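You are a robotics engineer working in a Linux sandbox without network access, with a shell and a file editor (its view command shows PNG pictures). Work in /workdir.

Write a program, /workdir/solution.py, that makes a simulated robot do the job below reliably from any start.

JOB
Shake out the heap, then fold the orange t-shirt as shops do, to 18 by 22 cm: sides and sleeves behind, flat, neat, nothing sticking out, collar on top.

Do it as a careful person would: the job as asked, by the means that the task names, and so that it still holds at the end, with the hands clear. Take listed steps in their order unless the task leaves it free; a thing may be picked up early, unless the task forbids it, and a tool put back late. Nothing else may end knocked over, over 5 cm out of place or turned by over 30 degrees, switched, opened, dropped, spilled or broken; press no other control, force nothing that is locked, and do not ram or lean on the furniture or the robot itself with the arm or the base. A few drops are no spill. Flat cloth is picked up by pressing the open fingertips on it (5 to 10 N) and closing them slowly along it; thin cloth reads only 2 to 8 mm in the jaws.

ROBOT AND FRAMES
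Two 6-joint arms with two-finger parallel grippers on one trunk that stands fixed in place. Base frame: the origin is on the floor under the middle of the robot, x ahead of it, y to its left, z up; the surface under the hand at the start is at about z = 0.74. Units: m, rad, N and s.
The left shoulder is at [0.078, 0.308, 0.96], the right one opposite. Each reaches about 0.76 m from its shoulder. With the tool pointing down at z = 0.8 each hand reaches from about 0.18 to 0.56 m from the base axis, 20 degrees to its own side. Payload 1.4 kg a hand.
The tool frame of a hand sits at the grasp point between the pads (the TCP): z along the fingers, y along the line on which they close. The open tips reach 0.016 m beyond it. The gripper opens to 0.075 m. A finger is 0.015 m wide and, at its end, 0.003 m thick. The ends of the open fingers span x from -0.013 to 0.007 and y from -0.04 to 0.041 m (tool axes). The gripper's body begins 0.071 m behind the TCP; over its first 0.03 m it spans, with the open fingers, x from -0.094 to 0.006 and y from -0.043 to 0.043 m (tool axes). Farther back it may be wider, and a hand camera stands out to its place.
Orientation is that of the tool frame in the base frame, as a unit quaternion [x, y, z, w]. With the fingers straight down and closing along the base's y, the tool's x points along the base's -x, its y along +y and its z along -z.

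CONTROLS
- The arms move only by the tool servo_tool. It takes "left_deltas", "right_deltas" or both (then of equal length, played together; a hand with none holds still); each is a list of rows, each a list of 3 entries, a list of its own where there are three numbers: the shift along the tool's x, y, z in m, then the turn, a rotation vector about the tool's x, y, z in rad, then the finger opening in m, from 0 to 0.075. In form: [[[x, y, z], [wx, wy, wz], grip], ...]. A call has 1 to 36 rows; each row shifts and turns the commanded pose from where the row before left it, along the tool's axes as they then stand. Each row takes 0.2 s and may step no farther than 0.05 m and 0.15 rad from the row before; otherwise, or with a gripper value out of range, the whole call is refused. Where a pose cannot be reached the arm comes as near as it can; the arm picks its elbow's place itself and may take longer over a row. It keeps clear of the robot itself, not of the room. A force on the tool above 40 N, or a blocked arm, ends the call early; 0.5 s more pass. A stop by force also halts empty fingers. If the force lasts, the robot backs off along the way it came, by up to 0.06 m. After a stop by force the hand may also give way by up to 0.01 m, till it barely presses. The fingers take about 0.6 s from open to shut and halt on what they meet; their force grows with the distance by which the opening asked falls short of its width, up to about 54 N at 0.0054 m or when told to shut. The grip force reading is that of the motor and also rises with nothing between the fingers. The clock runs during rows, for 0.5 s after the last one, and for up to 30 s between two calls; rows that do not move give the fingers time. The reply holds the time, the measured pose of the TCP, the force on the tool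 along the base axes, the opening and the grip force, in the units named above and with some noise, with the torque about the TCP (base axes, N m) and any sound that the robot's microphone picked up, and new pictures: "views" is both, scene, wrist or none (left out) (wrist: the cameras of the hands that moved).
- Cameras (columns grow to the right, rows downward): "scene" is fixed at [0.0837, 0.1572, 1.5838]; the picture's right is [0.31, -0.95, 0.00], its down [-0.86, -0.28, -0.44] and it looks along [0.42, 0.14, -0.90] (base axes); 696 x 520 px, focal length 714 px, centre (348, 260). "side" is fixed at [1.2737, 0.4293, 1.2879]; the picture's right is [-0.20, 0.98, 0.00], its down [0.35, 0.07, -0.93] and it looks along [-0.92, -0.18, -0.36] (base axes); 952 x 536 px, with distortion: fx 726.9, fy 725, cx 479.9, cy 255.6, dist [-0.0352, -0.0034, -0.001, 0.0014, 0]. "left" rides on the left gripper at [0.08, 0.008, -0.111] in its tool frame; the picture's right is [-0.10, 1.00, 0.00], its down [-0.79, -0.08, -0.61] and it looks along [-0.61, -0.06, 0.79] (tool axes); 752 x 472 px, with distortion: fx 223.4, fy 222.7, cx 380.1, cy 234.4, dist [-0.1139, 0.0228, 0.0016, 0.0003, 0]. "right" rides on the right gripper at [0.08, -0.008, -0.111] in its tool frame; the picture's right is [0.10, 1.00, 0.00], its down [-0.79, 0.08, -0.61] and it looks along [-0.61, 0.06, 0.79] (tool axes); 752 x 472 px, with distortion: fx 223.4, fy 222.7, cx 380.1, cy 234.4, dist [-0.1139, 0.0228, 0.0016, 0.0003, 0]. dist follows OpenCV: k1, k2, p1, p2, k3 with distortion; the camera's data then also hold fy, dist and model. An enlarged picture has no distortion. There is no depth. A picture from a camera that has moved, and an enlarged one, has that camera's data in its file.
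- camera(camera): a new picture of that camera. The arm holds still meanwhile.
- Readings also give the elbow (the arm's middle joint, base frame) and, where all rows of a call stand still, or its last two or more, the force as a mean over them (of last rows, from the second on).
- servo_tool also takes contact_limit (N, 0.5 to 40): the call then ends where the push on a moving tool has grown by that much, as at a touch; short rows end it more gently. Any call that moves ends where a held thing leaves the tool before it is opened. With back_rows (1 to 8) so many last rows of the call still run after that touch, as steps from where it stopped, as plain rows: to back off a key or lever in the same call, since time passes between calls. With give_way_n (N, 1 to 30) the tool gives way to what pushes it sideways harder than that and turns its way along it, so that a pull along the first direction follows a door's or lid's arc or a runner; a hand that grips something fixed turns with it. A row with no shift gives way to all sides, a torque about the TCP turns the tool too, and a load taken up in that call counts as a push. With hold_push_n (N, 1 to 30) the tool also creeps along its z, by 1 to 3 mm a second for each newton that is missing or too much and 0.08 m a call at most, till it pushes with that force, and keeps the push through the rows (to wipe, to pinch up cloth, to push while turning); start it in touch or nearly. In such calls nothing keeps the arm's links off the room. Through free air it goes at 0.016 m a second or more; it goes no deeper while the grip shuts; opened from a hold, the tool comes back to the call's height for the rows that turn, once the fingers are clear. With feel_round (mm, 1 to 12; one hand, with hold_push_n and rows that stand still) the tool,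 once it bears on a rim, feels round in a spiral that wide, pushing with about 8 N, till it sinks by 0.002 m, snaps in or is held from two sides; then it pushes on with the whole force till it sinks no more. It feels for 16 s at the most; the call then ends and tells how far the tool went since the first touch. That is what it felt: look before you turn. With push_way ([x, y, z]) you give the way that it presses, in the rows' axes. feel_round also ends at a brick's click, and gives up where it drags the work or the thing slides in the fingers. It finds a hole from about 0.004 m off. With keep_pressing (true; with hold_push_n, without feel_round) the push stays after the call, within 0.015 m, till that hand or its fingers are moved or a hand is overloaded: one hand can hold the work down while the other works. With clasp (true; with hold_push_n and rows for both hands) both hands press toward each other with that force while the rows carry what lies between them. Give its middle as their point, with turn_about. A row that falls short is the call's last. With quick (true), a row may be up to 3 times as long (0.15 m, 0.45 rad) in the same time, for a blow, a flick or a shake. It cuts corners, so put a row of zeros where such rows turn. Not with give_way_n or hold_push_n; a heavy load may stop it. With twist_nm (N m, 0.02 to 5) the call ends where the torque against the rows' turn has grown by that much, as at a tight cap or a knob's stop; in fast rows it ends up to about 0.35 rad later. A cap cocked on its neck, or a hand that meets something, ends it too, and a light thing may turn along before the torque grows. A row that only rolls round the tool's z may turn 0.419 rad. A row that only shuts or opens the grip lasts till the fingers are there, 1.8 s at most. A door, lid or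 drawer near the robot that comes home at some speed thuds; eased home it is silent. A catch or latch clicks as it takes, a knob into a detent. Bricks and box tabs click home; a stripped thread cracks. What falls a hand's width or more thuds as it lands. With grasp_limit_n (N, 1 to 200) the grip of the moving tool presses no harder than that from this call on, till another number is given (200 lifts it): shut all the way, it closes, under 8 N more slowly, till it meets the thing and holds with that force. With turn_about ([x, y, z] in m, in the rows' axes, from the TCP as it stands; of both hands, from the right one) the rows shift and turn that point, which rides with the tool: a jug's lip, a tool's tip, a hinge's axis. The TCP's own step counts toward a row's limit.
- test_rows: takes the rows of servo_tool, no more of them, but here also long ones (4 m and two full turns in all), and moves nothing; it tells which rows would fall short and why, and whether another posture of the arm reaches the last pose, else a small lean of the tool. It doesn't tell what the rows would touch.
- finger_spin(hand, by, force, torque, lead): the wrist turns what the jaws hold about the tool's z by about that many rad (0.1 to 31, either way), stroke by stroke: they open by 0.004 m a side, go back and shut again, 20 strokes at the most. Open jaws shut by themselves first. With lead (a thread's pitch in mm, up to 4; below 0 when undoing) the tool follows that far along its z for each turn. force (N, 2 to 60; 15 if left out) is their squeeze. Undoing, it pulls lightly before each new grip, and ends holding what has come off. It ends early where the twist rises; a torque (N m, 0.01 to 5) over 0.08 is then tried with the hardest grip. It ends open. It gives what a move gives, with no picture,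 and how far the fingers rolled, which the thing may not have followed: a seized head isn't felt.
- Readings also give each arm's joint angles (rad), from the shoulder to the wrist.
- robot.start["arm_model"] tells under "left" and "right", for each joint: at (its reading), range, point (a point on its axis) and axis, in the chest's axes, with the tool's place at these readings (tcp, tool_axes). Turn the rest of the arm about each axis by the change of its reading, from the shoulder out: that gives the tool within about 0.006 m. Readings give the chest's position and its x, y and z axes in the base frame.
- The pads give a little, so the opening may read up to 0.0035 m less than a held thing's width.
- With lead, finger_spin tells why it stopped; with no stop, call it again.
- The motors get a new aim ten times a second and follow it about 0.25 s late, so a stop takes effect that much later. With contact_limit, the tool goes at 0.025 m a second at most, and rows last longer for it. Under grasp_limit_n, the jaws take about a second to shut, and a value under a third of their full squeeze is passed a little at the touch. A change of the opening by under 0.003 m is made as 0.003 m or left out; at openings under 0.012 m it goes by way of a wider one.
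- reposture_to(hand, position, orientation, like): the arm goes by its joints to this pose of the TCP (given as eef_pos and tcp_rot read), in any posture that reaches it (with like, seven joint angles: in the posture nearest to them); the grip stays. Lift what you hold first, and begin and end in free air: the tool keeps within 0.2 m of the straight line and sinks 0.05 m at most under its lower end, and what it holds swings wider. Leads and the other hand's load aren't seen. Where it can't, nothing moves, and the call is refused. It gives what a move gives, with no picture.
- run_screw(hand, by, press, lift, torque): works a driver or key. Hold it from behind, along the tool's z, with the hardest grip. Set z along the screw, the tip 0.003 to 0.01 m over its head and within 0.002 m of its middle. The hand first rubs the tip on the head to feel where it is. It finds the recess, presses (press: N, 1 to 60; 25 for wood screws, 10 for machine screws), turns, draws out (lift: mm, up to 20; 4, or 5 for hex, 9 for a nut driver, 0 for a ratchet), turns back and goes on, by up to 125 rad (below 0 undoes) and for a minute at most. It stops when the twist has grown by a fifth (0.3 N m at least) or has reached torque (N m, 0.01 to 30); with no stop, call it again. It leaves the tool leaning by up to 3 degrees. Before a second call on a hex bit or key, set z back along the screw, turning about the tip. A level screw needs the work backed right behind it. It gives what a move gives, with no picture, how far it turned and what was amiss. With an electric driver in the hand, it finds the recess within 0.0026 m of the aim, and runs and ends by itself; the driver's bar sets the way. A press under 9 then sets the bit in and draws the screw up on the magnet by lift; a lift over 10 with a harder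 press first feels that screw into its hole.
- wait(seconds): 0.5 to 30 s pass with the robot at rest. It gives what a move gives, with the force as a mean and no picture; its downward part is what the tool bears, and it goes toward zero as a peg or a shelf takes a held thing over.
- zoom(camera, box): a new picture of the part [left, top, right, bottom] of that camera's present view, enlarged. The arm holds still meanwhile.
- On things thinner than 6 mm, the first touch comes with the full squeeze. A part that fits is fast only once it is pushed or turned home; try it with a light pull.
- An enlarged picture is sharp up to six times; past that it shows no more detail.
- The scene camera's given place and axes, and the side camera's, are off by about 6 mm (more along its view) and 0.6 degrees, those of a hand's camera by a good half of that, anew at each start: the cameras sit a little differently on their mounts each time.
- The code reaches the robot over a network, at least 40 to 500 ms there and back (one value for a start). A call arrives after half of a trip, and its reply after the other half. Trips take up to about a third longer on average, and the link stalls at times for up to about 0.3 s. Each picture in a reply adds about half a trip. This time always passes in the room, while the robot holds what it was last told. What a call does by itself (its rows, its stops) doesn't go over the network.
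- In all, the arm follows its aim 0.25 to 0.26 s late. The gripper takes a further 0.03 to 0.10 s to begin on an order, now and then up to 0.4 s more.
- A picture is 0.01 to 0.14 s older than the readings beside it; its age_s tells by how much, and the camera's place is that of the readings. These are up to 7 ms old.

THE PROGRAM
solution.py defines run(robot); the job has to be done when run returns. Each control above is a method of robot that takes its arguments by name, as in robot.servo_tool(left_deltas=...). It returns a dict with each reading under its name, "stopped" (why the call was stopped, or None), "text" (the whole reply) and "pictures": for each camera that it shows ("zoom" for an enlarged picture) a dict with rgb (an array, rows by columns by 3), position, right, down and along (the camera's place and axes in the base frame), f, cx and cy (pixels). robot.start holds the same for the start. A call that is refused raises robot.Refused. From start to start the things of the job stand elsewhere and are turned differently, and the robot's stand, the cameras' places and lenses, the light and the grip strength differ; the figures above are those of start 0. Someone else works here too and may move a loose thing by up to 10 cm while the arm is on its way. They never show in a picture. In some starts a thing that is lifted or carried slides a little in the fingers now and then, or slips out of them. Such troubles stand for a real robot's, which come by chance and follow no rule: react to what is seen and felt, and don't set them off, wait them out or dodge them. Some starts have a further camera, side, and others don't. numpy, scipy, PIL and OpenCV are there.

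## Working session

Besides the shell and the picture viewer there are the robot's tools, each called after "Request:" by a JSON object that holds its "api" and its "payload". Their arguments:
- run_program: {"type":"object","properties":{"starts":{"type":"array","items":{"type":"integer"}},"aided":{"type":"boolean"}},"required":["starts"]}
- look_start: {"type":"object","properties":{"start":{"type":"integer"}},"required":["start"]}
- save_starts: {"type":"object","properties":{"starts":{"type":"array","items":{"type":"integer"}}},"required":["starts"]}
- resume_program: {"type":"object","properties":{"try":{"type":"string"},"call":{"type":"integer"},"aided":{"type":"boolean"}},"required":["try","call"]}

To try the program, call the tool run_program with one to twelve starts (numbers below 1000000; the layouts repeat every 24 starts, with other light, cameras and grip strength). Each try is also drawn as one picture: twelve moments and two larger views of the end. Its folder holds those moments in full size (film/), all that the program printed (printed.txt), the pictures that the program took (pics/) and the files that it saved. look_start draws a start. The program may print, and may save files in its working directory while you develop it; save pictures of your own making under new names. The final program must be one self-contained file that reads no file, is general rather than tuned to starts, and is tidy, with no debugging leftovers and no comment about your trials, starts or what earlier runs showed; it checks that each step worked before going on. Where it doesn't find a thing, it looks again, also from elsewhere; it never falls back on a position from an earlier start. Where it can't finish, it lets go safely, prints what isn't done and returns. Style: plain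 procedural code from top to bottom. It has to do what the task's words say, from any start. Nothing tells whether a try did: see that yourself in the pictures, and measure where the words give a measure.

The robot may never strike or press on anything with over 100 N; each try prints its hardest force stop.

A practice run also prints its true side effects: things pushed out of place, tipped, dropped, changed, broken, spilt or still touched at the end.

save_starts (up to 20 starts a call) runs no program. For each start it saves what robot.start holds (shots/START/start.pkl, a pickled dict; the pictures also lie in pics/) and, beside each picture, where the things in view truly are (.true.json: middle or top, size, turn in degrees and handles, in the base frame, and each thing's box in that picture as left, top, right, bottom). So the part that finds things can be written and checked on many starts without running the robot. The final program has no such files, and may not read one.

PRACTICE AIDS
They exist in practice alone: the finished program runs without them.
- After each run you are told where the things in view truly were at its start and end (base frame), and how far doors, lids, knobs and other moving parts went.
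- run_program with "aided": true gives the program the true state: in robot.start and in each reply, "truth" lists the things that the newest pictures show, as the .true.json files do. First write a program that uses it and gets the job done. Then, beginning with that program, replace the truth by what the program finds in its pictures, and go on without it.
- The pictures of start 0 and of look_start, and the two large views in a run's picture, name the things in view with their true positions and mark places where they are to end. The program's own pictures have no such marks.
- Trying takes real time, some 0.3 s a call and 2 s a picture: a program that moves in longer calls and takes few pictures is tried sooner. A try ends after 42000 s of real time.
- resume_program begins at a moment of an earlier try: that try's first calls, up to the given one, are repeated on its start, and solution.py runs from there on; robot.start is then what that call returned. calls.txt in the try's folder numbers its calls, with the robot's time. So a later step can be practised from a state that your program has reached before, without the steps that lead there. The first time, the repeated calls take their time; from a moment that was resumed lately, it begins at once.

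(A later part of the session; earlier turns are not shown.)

View /workdir/view/a.png

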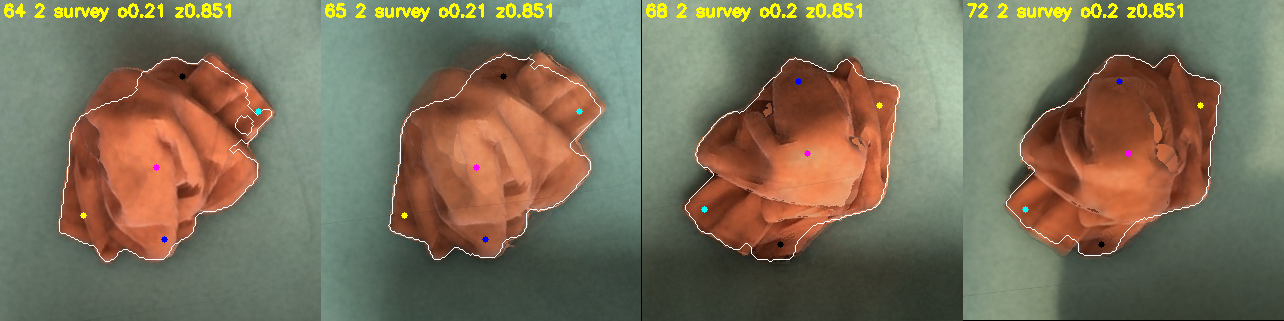

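View /workdir/view/b.png

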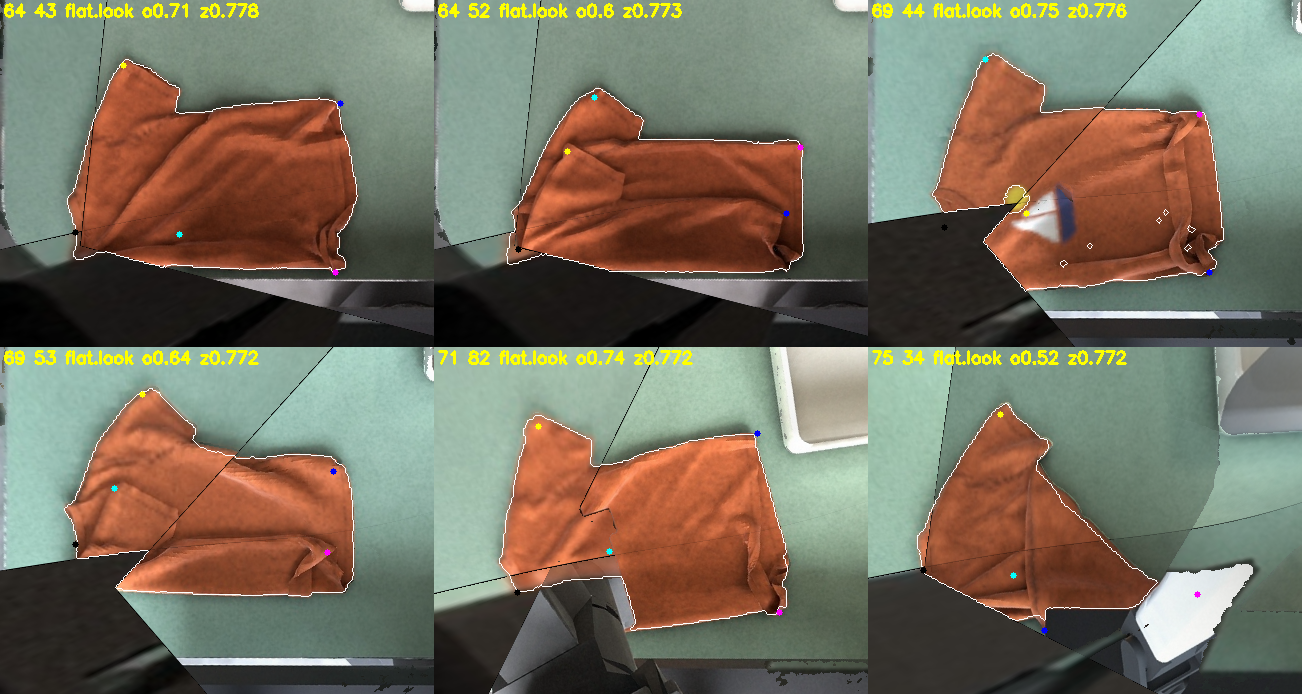

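```bash
cd /workdir/dev; wc -l *.py; cat core.py
```

```text
    10 c1.py
     9 c2.py
    72 c3.py
    14 c4.py
    25 c5.py
    22 calib0.py
    16 cl.py
    17 col.py
   381 core.py
   377 core14.py
   350 core5.py
    52 devlog.py
    69 exp2.py
    28 exp3.py
    36 exp4.py
   289 exp5.py
   292 exp6.py
    23 exp7.py
    34 exp8a.py
   229 hands.py
   210 hands14.py
   205 hands6.py
    20 hi.py
   403 job.py
   425 job14.py
    23 kin.py
    65 lib0.py
    83 mock.py
    22 pr.py
    11 sn.py
    29 snaps.py
    28 t1.py
     7 t2.py
    19 t3.py
     6 t4.py
    14 t5.py
    18 t6.py
    26 t7.py
    10 t8.py
    13 t9.py
    36 vis.py
  4018 total
"""Shakes out a heaped t-shirt and folds it as shops do. Lengths are in m, in the base frame."""
from itertools import product

import cv2
import numpy as np
from scipy.ndimage import distance_transform_edt
from scipy.spatial.distance import cdist
from scipy.spatial.transform import Rotation

HANDS = ("left", "right")
ARM_BASE = {"left": np.array([0.06, 0.3]), "right": np.array([0.06, -0.3])}
TABLE = 0.74
FINGERTIP = 0.016
UP = np.array([0.0, 0.0, 1.0])

CELL = 0.002
GRID_ORIGIN = np.array([0.04, -0.40])
GRID_SHAPE = (400, 660)
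GRID = GRID_ORIGIN + CELL * np.stack(np.indices(GRID_SHAPE), -1)

aim = {}      # hand -> the commanded position, orientation and opening
reading = {}  # the newest readings
droop = {}    # hand -> how far it truly is turned from its reading, in the wrist's axes
shift = {}    # hand -> how far it truly is from its reading, near the table
cast = {}     # camera -> the table's tint in its pictures
table = {}    # the map of the table's speckle, and where the table is free


class Setback(Exception):
    """A step did not work; the shirt has to be looked at and taken up anew."""


def unit(vector):
    return vector / np.linalg.norm(vector)


def direction(angle):
    return np.array([np.cos(angle), np.sin(angle)])


def angle_of(vector):
    return np.arctan2(vector[1], vector[0])


def turn(vector):
    return Rotation.from_rotvec(vector).as_matrix()


def at(xy, z):
    return np.array([xy[0], xy[1], z])


# ---------------------------------------------------------------- arms

def facing(heading, tilt=0.0):
    """Fingers down, closing across the heading, their tips tilted toward it."""
    return Rotation.from_euler("ZY", [heading, np.pi - tilt]).as_matrix()


def wrist_angles(hand, position, orientation):
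    """The tool's pitch in the arm's plane, its lean out of that plane, and its roll."""
    x, y, z = orientation.T
    out = at(unit((position - 0.166 * z - 0.044 * x)[:2] - ARM_BASE[hand]), 0)
    pitch = np.arctan2(z @ out, -z[2])
    back = -out * np.cos(pitch) - UP * np.sin(pitch)
    return np.array([pitch, np.arcsin(z @ np.cross(UP, out)), np.arctan2(-back @ y, back @ x)])


def tool_axes(hand, position, pitch, lean, roll):
    """The orientation that these wrist angles give at this position."""
    span = position[:2] - ARM_BASE[hand]
    aside = 0.166 * np.sin(lean) + 0.044 * np.sin(roll) * np.cos(lean)
    azimuth = angle_of(span) - np.arcsin(np.clip(aside / np.linalg.norm(span), -1, 1))
    return Rotation.from_euler("ZY", [azimuth, np.pi - pitch]).as_matrix() @ \
        Rotation.from_euler("XZ", [-lean, roll]).as_matrix()


def reach_margin(hand, position, pitch, lean, roll):
    """Above zero where the arm reaches the pose; the pitch may be an array."""
    aside = 0.166 * np.sin(lean) + 0.044 * np.sin(roll) * np.cos(lean)
    along = 0.074 + 0.166 * np.cos(lean) - 0.044 * np.sin(roll) * np.sin(lean)
    back = 0.044 * np.cos(roll)
    radius = np.sqrt(max(np.sum((position[:2] - ARM_BASE[hand]) ** 2) - aside ** 2, 0))
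    out = radius - along * np.sin(pitch) + back * np.cos(pitch) - 0.02
    up = position[2] + along * np.cos(pitch) + back * np.sin(pitch) - 0.96
    stretch = np.hypot(out, up)
    upper, fore, d = 0.264, 0.2522, np.clip(stretch, 0.02, 0.516)
    shoulder = np.arctan2(out, up) - np.arccos((upper ** 2 + d ** 2 - fore ** 2) / (2 * upper * d))
    elbow = np.pi + 0.24 - np.arccos((upper ** 2 + fore ** 2 - d ** 2) / (2 * upper * fore))
    wrist = np.pi - pitch - shoulder - elbow
    return np.min([(0.504 - stretch) * 10, 1.49 - abs(wrist), 3.0 - elbow, 2.0 - shoulder, shoulder + 1.45], 0)


def reachable(hand, position, angles):
    """These wrist angles, with the pitch changed as little as the arm needs to get there."""
    pitches = angles[0] + np.array(sorted(np.arange(-95, 96) * 0.02, key=abs))
    margins = reach_margin(hand, position, pitches, *angles[1:])
    return np.array([pitches[np.argmax(np.minimum(margins, 0))], angles[1], np.clip(angles[2], -2.0, 2.0)])


def path_to(hand, start, goal, fractions):
    """Reachable poses along the straight line from one aim to the next."""
    first = wrist_angles(hand, *start[:2])
    last = reachable(hand, goal[0], wrist_angles(hand, *goal[:2]))
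    poses = []
    for f in fractions:
        position = start[0] + f * (goal[0] - start[0])
        angles = reachable(hand, position, first + f * (last - first))
        poses.append((position, tool_axes(hand, position, *angles), start[2] + f * (goal[2] - start[2])))
    return poses


def rows_through(poses):
    """The rows of servo_tool that lead through these poses."""
    return [[(a[1].T @ (b[0] - a[0])).tolist(), Rotation.from_matrix(a[1].T @ b[1]).as_rotvec().tolist(),
             float(np.clip(b[2], 0, 0.075))] for a, b in zip(poses, poses[1:])]


def to(position=None, orientation=None, opening=None):
    """A hand's next aim; what is left out stays."""
    return None if position is None else np.array(position, float), orientation, opening


def take_readings(reply):
    reading.update({key: value for key, value in reply.items() if key != "pictures"})


def measured(hand):
    return np.array(reading[hand + "_eef_pos"]), Rotation.from_quat(reading[hand + "_tcp_rot"]).as_matrix()


def move(robot, *waypoints, step=0.048, views="none", lag=0.04, **options):
    """Moves through waypoints, each {hand: to(...)}, and gives the last reply's pictures."""
    hands = [hand for hand in HANDS if any(hand in waypoint for waypoint in waypoints)]
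    poses = {hand: [aim[hand]] for hand in hands}
    widest_turn = 0.44 if options.get("quick") else 0.147
    for waypoint in waypoints:
        starts = {hand: poses[hand][-1] for hand in hands}
        goals = {hand: [old if new is None else new for old, new in zip(starts[hand], waypoint.get(hand, to()))]
                 for hand in hands}
        count = max(1, *(int(np.linalg.norm(goals[h][0] - starts[h][0]) / step + 0.99) for h in hands))
        for _ in range(8):
            legs = {h: path_to(h, starts[h], goals[h], np.arange(1, count + 1) / count) for h in hands}
            widest = max(np.linalg.norm(row[1]) for h in hands for row in rows_through([starts[h]] + legs[h]))
            if widest < widest_turn:
                break
            count = int(count * min(widest / widest_turn, 4) + 1)
        for hand in hands:
            poses[hand] += legs[hand]
    rows = {hand: rows_through(poses[hand]) for hand in hands}
    total = len(rows[hands[0]])
    for first in range(0, total, 36):
        last = min(first + 36, total)
        reply = robot.servo_tool(views=views if last == total else "none", **options,
                                 **{hand + "_deltas": rows[hand][first:last] for hand in hands})
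        take_readings(reply)
        aim.update({hand: poses[hand][last] for hand in hands})
        astray = max(np.linalg.norm(measured(hand)[0] - aim[hand][0]) for hand in hands)
        if reply["stopped"] or astray > lag:
            aim.update({hand: measured(hand) + aim[hand][2:] for hand in hands})
            raise Setback(reply["stopped"] or "a hand fell short of its aim")
    return reply["pictures"]


# ---------------------------------------------------------------- pictures

def project(view, points):
    """The pixels at which a view shows these points; far outside it for points that it can't show."""
    local = (points - view["position"]).astype(np.float32) @ view["axes"].astype(np.float32)
    depth = np.maximum(local[..., 2], 1e-3)
    x, y = local[..., 0] / depth, local[..., 1] / depth
    r2 = np.minimum(x * x + y * y, 6)
    k1, k2, p1, p2, k3 = map(float, view.get("dist", np.zeros(5)))
    radial = 1 + r2 * (k1 + r2 * (k2 + r2 * k3))
    u = view["cx"] + view["f"] * (x * radial + 2 * p1 * x * y + p2 * (r2 + 2 * x * x))
    v = view["cy"] + view.get("fy", view["f"]) * (y * radial + p1 * (r2 + 2 * y * y) + 2 * p2 * x * y)
    return np.stack([np.where(r2 < 6, u, -1e3), v], -1) - 0.5


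def place_view(view, error):
    """Puts a view's camera where it truly is: turned about its pivot and shifted by the six errors."""
    rotation = turn(error[:3])
    view["error"] = error
    view["axes"] = rotation @ view["read_axes"]
    view["position"] = view["pivot"] + rotation @ (view["read_position"] - view["pivot"]) + error[3:]


def tints_of(image):
    """How magenta and how warm each pixel is, and the logarithm of its brightness."""
    red, green, blue = cv2.split(np.log(image.astype(np.float32) + 3))
    return cv2.merge([red + blue - 2 * green, red - blue]), np.maximum(red, green)


def table_tint(camera, image):
    """The tint that the green table has in this camera."""
    tints, light = tints_of(cv2.blur(image, (4, 4))[::6, ::6])
    tints = tints[light > 3.8]
    if camera not in cast:
        cast[camera] = np.median(tints[tints[:, 0] < np.percentile(tints[:, 0], 25)], 0)
    for _ in range(3):
        alike = tints[np.linalg.norm(tints - cast[camera], axis=1) < 0.12]
        if len(alike) > 800:
            cast[camera] = np.median(alike, 0)
    return cast[camera]


def new_view(camera, picture):
    """A picture with its camera's place as far as it is known so far."""
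    view = dict(picture, camera=camera, table_tint=table_tint(camera, picture["rgb"]),
                read_position=np.array(picture["position"]),
                read_axes=np.array([picture[key] for key in ("right", "down", "along")]).T)
    if camera in HANDS:
        view["pivot"], orientation = measured(camera)
        view["wrist"] = wrist_axes(camera, view["pivot"], orientation)
        view["doubt"] = np.array([0.06] * 3 + [0.005] * 3)
        place_view(view, np.r_[view["wrist"] @ droop[camera], 0, 0, 0])
    else:
        view["pivot"] = view["read_position"]
        view["doubt"] = np.array([0.01] * 3 + [0.007] * 3)
        place_view(view, table.get("scene_error", np.zeros(6)))
    return view


def wrist_axes(hand, position, orientation):
    """The tool's axes without its roll."""
    return orientation @ turn([0, 0, -wrist_angles(hand, position, orientation)[2]])


def from_above(view, height=0.0):
    """The view's picture laid on the grid, for things of this height."""
    coarse = GRID[1::4, 1::4] + CELL / 2
    pixels = project(view, np.dstack([coarse, np.full(coarse.shape[:2], TABLE + height)]))
    pixels = cv2.resize(pixels.astype(np.float32), GRID_SHAPE[::-1])
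    return cv2.remap(view["rgb"], pixels, None, cv2.INTER_LINEAR)


def disc(radius):
    return cv2.getStructuringElement(cv2.MORPH_ELLIPSE, (2 * round(radius / CELL) + 1,) * 2)


def shaped(mask, operation, radius):
    return cv2.morphologyEx(mask.astype(np.uint8), operation, disc(radius)) > 0


def colours(view, height=0.0):
    """Masks, on the grid, of the bare table and of the orange cloth."""
    tints, light = tints_of(cv2.GaussianBlur(from_above(view, height), (0, 0), 0.7))
    magenta, warmth = cv2.split(tints - view["table_tint"])
    bare = (abs(magenta) < 0.15) & (abs(warmth) < 0.3) & (light > 3.3)
    return bare, (warmth > 0.55) & (magenta > 0.05) & (magenta < np.minimum(0.82 * warmth, 0.85)) & (light > 3.3)


def speckle(view):
    """The table's fine texture in this view, and how much each cell of it is worth."""
    image = from_above(view)
    bare = shaped(shaped(colours(view)[0], cv2.MORPH_CLOSE, 0.002), cv2.MORPH_ERODE, 0.006).astype(np.float32)
    light = np.log(image.sum(2, dtype=np.float32) + 10)
    ground = cv2.GaussianBlur(light * bare, (0, 0), 3) / (cv2.GaussianBlur(bare, (0, 0), 3) + 1e-6)
    texture = np.clip(cv2.GaussianBlur(light, (0, 0), 0.8) - ground, -0.03, 0.03) * bare
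    height = view["position"][2] - TABLE
    pixel = (np.sum((GRID - view["position"][:2]) ** 2, -1) + height ** 2) / height / view["f"]
    return texture, (bare * (pixel < 0.006) / (1 + (pixel / CELL) ** 4)).astype(np.float32)


def matches(first, second, search):
    """Pairs of points at which two speckle maps show the same spot of the table."""
    half, reach = 14, round(search / CELL)
    cover = [cv2.blur((worth > 0).astype(np.float32), (2 * half + 1,) * 2) for _, worth in (first, second)]
    edge, pairs = half + reach, []
    spots = np.argwhere(((cover[0] > 0.9) & (cover[1] > 0.7))[edge:-edge:14, edge:-edge:14]) * 14 + edge
    for i, j in spots[::len(spots) // 120 + 1]:
        score = cv2.matchTemplate(second[0][i - edge:i + edge + 1, j - edge:j + edge + 1],
                                  first[0][i - half:i + half + 1, j - half:j + half + 1], cv2.TM_CCOEFF_NORMED)
        _, best, _, (b, a) = cv2.minMaxLoc(score)
        if best > 0.28 + 3 * search and 0 < a < 2 * reach and 0 < b < 2 * reach:
            before, after = score[[a - 1, a], [b, b - 1]], score[[a + 1, a], [b, b + 1]]
            peak = (after - before) / (2 * (2 * best - before - after) + 1e-9)
            pairs.append([GRID[i, j], GRID[i, j] + CELL * (peak + (a - reach, b - reach))])
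    return np.array(pairs).reshape(-1, 2, 2)


def on_table(view, rays):
    """Where rays of a view meet the table, and how these points move with its six errors."""
    rays = rays @ view["axes"].T
    points = view["position"] + rays * (TABLE - view["position"][2]) / rays[:, 2:]
    arms = points - view["pivot"] - view["error"][3:]
    motion = np.stack([np.cross(axis, arms) for axis in np.eye(3)] + [arms * 0 + axis for axis in np.eye(3)], -1)
    return points[:, :2], motion[:, :2] - (rays[:, :2] / rays[:, 2:])[..., None] * motion[:, 2:]


def rays_to(view, points):
    return (np.c_[points, np.full(len(points), TABLE)] - view["position"]) @ view["axes"]


def align(views, search):
    """Corrects the cameras' places so that the table's speckle agrees with the map, or else among the views."""
    maps = [speckle(view) for view in views]
    if "texture" in table:
        known = (table["texture"] / (table["worth"] + 1e-6), table["worth"])
        links = [(a, None, matches(maps[a], known, search)) for a in range(len(views))]
    else:
        links = [(a, b, matches(maps[a], maps[b], search)) for a in range(len(views)) for b in range(a)]
    links = [(a, b, rays_to(views[a], pairs[:, 0]), pairs[:, 1] if b is None else rays_to(views[b], pairs[:, 1]))
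             for a, b, pairs in links if len(pairs) > 4]
    prior = np.concatenate([view["doubt"] for view in views]) ** -2.0
    for tolerance in np.geomspace(search / 2, 0.001, 8):
        normal, gradient = np.diag(prior), prior * np.concatenate([view["error"] for view in views])
        agreed = np.zeros(len(views))
        for a, b, rays, other in links:
            slope = np.zeros((len(rays), 2, len(views), 6))
            points, slope[:, :, a] = on_table(views[a], rays)
            if b is not None:
                other, motion = on_table(views[b], other)
                slope[:, :, b] = -motion
            gaps = points - other
            trust = 1 / (1 + np.sum(gaps ** 2, 1) / tolerance ** 2)
            agreed[[a, a if b is None else b]] += np.sum(trust > 0.3)
            slope = slope.reshape(gaps.size, -1)
            weighted = slope.T * np.repeat(trust, 2) / 0.002 ** 2
            normal, gradient = normal + weighted @ slope, gradient + weighted @ gaps.ravel()
        for view, change in zip(views, np.linalg.solve(normal, gradient).reshape(-1, 6)):
            place_view(view, view["error"] - change)
    for view, count in zip(views, agreed):
        view["agreed"] = count


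def remember(view):
    """Adds an aligned view to the map of the table and to what is known of its camera."""
    texture, worth = speckle(view)
    table["texture"] = table.get("texture", 0) + texture * worth
    table["worth"] = table.get("worth", 0) + worth
    if view["camera"] in HANDS:
        droop[view["camera"]] = view["wrist"].T @ view["error"][:3]
    else:
        table["scene_error"] = view["error"]


def views_of(pictures):
    """The pictures of a reply, each with its camera's true place."""
    views = []
    for camera, picture in pictures.items():
        view = new_view(camera, picture)
        if camera in HANDS:
            guess = view["error"]
            align([view], 0.02)
            if view["agreed"] >= 8:
                remember(view)
            else:
                place_view(view, guess)
        views.append(view)
    return views


def shirt_mask(views, height=0.003):
    """The shirt's outline from above: what some view shows orange and none shows bare, its print filled in."""
    seen = [colours(view, height) for view in views]
    bare = np.any([shaped(masks[0], cv2.MORPH_OPEN, 0.002) for masks in seen], 0)
    cloth = np.any([masks[1] for masks in seen], 0) & ~bare & table["top"]
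    outlines = cv2.findContours(shaped(cloth, cv2.MORPH_OPEN, 0.002).astype(np.uint8), cv2.RETR_EXTERNAL,
                                cv2.CHAIN_APPROX_SIMPLE)[0]
    mask = np.zeros(GRID_SHAPE, np.uint8)
    if outlines:
        cv2.drawContours(mask, [max(outlines, key=cv2.contourArea)], 0, 1, -1)
    return (mask > 0) & ~bare


def chart_table(views):
    """Aligns the first views with each other and notes where the table is."""
    for search in (0.05, 0.014, 0.008):
        align(views, search)
    for view in views:
        remember(view)
    hull = cv2.convexHull(cv2.findNonZero((table["worth"] > 0.05).astype(np.uint8)))
    table["top"] = shaped(cv2.fillConvexPoly(np.zeros(GRID_SHAPE, np.uint8), hull, 1), cv2.MORPH_DILATE, 0.02)


def chart_room(views, mask):
    """Notes where no other thing stands; the parts that the arms may hide stay as the first views showed them."""
    bare = shaped(np.any([colours(view)[0] for view in views], 0), cv2.MORPH_OPEN, 0.01)
    free = shaped(bare | shaped(mask, cv2.MORPH_DILATE, 0.02), cv2.MORPH_CLOSE, 0.03)
    table["free"] = np.where((GRID[..., 0] > 0.4) & (GRID[..., 1] > -0.08), free, table.get("free", free))
```

```bash
cd /workdir/dev; cat hands.py
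```

```text
# ---------------------------------------------------------------- handling cloth

HULL = np.array([[x, y, z] for x in (-0.094, -0.045, 0.006) for y in (-0.055, 0, 0.055) for z in (-0.075, -0.12)] +
                [[0.1, y, z] for y in (-0.025, 0.025) for z in (-0.1, -0.13)] + [[0, -0.04, -0.2], [0, 0.04, -0.2]])
BEAM = np.array([0.172, 0.47, 0.89])
BRISK = {"quick": True, "step": 0.08}
SQUEEZE = {"grasp_limit_n": 45}


def wrapped(angle):
    return (angle + np.pi) % (2 * np.pi) - np.pi


def cells(points):
    """The grid's indices of these points."""
    indices = np.clip(np.round((points[..., :2] - GRID_ORIGIN) / CELL), 0, np.array(GRID_SHAPE) - 1).astype(int)
    return indices[..., 0], indices[..., 1]


def headed(hand, position, heading, opening=None):
    """An aim with the fingers down and as near to this heading as the wrist turns."""
    radial = angle_of(np.asarray(position[:2]) - ARM_BASE[hand])
    return to(position, facing(radial + np.clip(wrapped(heading - radial), -1.85, 1.85)), opening)


def tilt_of(orientation):
    return np.arcsin(-orientation[2, 0])


def ways_to_stand(hand, spot, closing, heading, tilt):
    """The best orientations in which the fingertips reach a spot on the table, clear of the robot's beam and of
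    other things, closing as nearly as they can along a direction, near to a heading and a tilt; with their costs."""
    changes, sides, tilts = np.meshgrid(np.arange(-1.5, 1.51, 0.125), (-1, 1), np.arange(-0.52, 0.62, 0.08))
    headings = angle_of(closing) + sides * np.pi / 2 + changes
    costs = (3 * abs(changes) + abs(tilts - tilt) + 0.4 * abs(wrapped(headings - heading))).ravel()
    orientations = Rotation.from_euler("ZY", np.c_[headings.ravel(), np.pi - tilts.ravel()]).as_matrix()
    positions = at(spot, TABLE) - FINGERTIP * orientations[:, :, 2]
    hulls = positions[:, None] + HULL @ orientations.transpose(0, 2, 1)
    touching = ~table["free"][cells(hulls)] & (hulls[..., 0] > 0.4) & (hulls[..., 2] < TABLE + 0.1)
    clear = ~np.any(touching | np.all(hulls < BEAM, 2), 1)
    ways = []
    for k in sorted(np.flatnonzero(clear), key=costs.__getitem__):
        wrist = wrist_angles(hand, positions[k], orientations[k])
        if abs(wrist[2]) < 1.9 and all(reach_margin(hand, positions[k] + UP * dz, *wrist) > 0 for dz in (-0.02, 0.03)):
            ways.append((costs[k], orientations[k], hulls[k]))
            if len(ways) == 60:
                break
    return ways


def stances_for(wishes):
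    """An orientation for each hand's wish (spot, closing, heading, tilt), such that the hands keep apart."""
    ways = [ways_to_stand(hand, *wishes[hand]) if hand in wishes else
            [(0, aim[hand][1], aim[hand][0] + HULL @ aim[hand][1].T)] for hand in HANDS]
    for left, right in sorted(product(*ways), key=lambda both: both[0][0] + both[1][0]):
        leaning_apart = min(tilt_of(left[1]), tilt_of(right[1])) > 0.5
        if cdist(left[2], right[2]).min() > (0.015 if leaning_apart else 0.05):
            return {hand: way[1] for hand, way in zip(HANDS, (left, right)) if hand in wishes}
    raise Setback("the hands can't reach the cloth")


def tips_at(hand, spot, height, orientation, opening=None):
    """The aim that truly brings the fingertips this high over a spot."""
    position = at(spot, TABLE + height) - FINGERTIP * orientation[:, 2] - shift[hand]
    return to(position, turn(-wrist_axes(hand, position, orientation) @ droop[hand]) @ orientation, opening)


def above(hand, height):
    return to(aim[hand][0] + UP * height)


def hover(robot, spots, stances, opening):
    """Brings the hands just over their spots and gives what each one's camera sees from there."""
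    shift.update({hand: np.zeros(3) for hand in spots})
    ways = [{hand: tips_at(hand, spots[hand], height, stances[hand], opening) for hand in spots}
            for height in (0.135, 0.085, 0.06, 0.055)]
    views = {view["camera"]: view for view in views_of(move(robot, *ways, views="wrist", **BRISK))}
    for hand in spots:
        shift[hand] = views[hand]["error"][3:] + (measured(hand)[0] - aim[hand][0]) * [0.5, 0.5, 0]
    return views


def press_and_close(robot, spots, stances):
    """Presses the open fingertips on their spots and closes them; an arm is softer the farther it reaches."""
    depths = {hand: 0.007 + 0.045 * np.sum((spots[hand] - ARM_BASE[hand]) ** 2) for hand in spots}
    ways = [{hand: tips_at(hand, spots[hand], height - share * depths[hand], stances[hand]) for hand in spots}
            for height, share in ((0.033, 0), (0.018, 0), (0.008, 0), (0.005, 0.5), (0.001, 1), (0, 1))]
    shut = {hand: to(opening=0.0) for hand in spots}
    try:
        move(robot, *ways, shut, lag=0.05, **SQUEEZE)
    except Setback:  # stopped by the force of the table: the fingers are down already
        move(robot, shut, **SQUEEZE)


def farthest(mask, way, near=None, within=0.0):
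    """The point of a mask that lies farthest in a direction, of those near a point if one is given."""
    points = GRID[mask]
    if near is not None:
        points = points[np.linalg.norm(points - near, axis=1) < within]
    if len(points) < 30:
        raise Setback("no cloth is where it was expected")
    return points[np.argpartition(points @ way, -5)[-5:]].mean(0)


def tip_of(mask, way):
    """The outline's farthest corner in a direction, and the way that it points."""
    points, tip = GRID[mask], None
    for _ in range(2):
        tip = farthest(mask, way, tip, 0.05)
        outward = unit(tip - points[np.linalg.norm(points - tip, axis=1) < 0.045].mean(0))
        way = unit(way + outward)
    return tip, unit(way + outward)


def corner_near(mask, point, outward):
    return farthest(mask, outward, point, 0.045)


def edge_near(mask, point, outward):
    """Where the line through a point leaves the outline."""
    ahead, aside = ((GRID[mask] - point) @ np.array([outward, outward[::-1] * (-1, 1)]).T).T
    ahead = ahead[(abs(aside) < 0.005) & (abs(ahead) < 0.045)]
    if len(ahead) < 10:
        raise Setback("no cloth is where it was expected")
    return point + outward * np.sort(ahead)[-3]


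def grip(point, outward, heading, find=corner_near, inward=None, aside=0.0, tilt=0.0):
    """Where to pinch: beside a point of the outline that is looked for again from near, closing along inward."""
    return {"point": point, "outward": outward, "heading": heading, "find": find, "aside": aside, "tilt": tilt,
            "inward": -outward if inward is None else inward}


def holds_cloth(hand):
    return reading[hand + "_width"] > 0.0006


def check_hold(hands):
    for hand in hands:
        if not holds_cloth(hand):
            raise Setback("the %s hand holds no cloth" % hand)


def plan_pinch(grips, inset):
    """The spots this far inside the cloth's edge, and the hands' stances over them."""
    spots = {hand: g["point"] + g["aside"] + g["inward"] * inset for hand, g in grips.items()}
    return spots, stances_for({hand: (spots[hand], g["inward"], g["heading"], g["tilt"]) for hand, g in grips.items()})


def pinch(robot, grips, bite=0.034, overhang=-0.004):
    """Pinches up the cloth's edge, the outer finger overhanging it; gives the points under the inner fingers,
    with the hands' orientations."""
    held = {}
    for _ in range(3):
        gap = bite + overhang
        views = hover(robot, *plan_pinch(grips, bite - gap / 2), gap)
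        for hand, g in grips.items():
            old = g["point"]  #dev
            g["point"] = g["find"](shirt_mask([views[hand]]), g["point"], g["outward"])
            note('  pinch', hand, old, 'moved', (g['point'] - old) * 1000, 'agreed', views[hand]['agreed'], 'shift', shift[hand] * 1000)
        spots, stances = plan_pinch(grips, bite - gap / 2)
        for hand, g in grips.items():
            closing = stances[hand][:2, 1]
            held[hand] = spots[hand] + np.sign(closing @ g["inward"]) * closing * gap / 2, stances[hand]
        snap(list(views.values()), None, [p for h in grips for p in (grips[h]['point'], held[h][0])], '.pinch')
        press_and_close(robot, spots, stances)
        for h in grips: note('  closed', h, 'bite', bite, overhang, 'head', round(np.degrees(wrapped(angle_of(stances[h][:2, 1]) - np.pi / 2))), 'tilt', round(np.arccos(-stances[h][2, 2]), 2), 'off', round(np.degrees(np.arccos(min(1, abs(stances[h][:2, 1] @ grips[h]['inward']))))), 'lag', (measured(h)[0] - aim[h][0]) * 1000, reading[h + '_ft_force'][2], 'w', reading[h + '_width'], reading[h + '_finger_force'])  #dev
        grips = {hand: g for hand, g in grips.items() if not holds_cloth(hand)}
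        if not grips:
            return held
        move(robot, {hand: above(hand, 0.06) for hand in grips})
        bite, overhang = bite + 0.008, min(overhang, 0.004)
    raise Setback("the fingers catch no cloth")


def shake(robot, hands):
    low, high = ({hand: above(hand, height) for hand in hands} for height in (-0.07, 0))
    move(robot, low, high, low, high, step=0.14, quick=True)
    check_hold(hands)


def drawn_back(hand, height):
    """The hand's aim, drawn back along its fingers till it is at least this high."""
    position, orientation, _ = aim[hand]
    return to(position - orientation[:, 2] * max(height - position[2], 0) / max(-orientation[2, 2], 0.7))


def let_go(robot, hands):
    move(robot, {hand: to(opening=0.04) for hand in hands},
         {hand: drawn_back(hand, aim[hand][0][2] + 0.06) for hand in hands}, lag=0.06)


def span():
    return np.linalg.norm(measured("left")[0] - measured("right")[0])


def stretch(robot):
    """Draws the hands apart till the cloth between them is just taut, and gives their distance."""
    while True:
        check_hold(HANDS)
        apart = aim["left"][0] - aim["right"][0]
        note('  stretch', np.linalg.norm(apart), span())
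        if np.linalg.norm(apart) - span() > 0.0105 or span() > 0.53:
            return span()
        step = 0.016 * unit(apart)
        move(robot, {"left": to(aim["left"][0] + step), "right": to(aim["right"][0] - step)})


def carry_over(robot, held, targets, landing=0.012, arch=0.3):
    """Carries pinched edges over in an arc, and brushes them flat in letting go."""
    arrivals = stances_for({hand: (targets[hand], axes[:2, 1], angle_of(axes[:2, 1]) - np.pi / 2, tilt_of(axes))
                            for hand, (_, axes) in held.items()})
    ways = []
    for angle in np.linspace(0.7, np.pi, 6):
        ways.append({})
        for hand, (start, orientation) in held.items():
            spot = start + (targets[hand] - start) * (1 - np.cos(angle)) / 2
            rise = (0.012 + arch * np.linalg.norm(targets[hand] - start)) * np.sin(angle)
            ways[-1][hand] = tips_at(hand, spot, landing * (0.5 + angle / 2 / np.pi) + rise,
                                     orientation if angle < 1.5 else arrivals[hand])
    snap(views_of(move(robot, *ways, step=0.035, views="both")), None, list(targets.values()), '.over')  #dev= move(robot, *ways, step=0.035)
    note('  over', [(h, measured(h)[0], (measured(h)[0] - aim[h][0]) * 1000, reading[h + '_width']) for h in held])
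    check_hold(held)
    onward = {hand: at(unit(targets[hand] - held[hand][0]), 0) for hand in held}
    move(robot, {hand: to(opening=0.016) for hand in held},
         {hand: to(aim[hand][0] + 0.02 * onward[hand] + 0.004 * UP, None, 0.04) for hand in held},
         {hand: to(aim[hand][0] + 0.03 * onward[hand] + 0.05 * UP) for hand in held})
```

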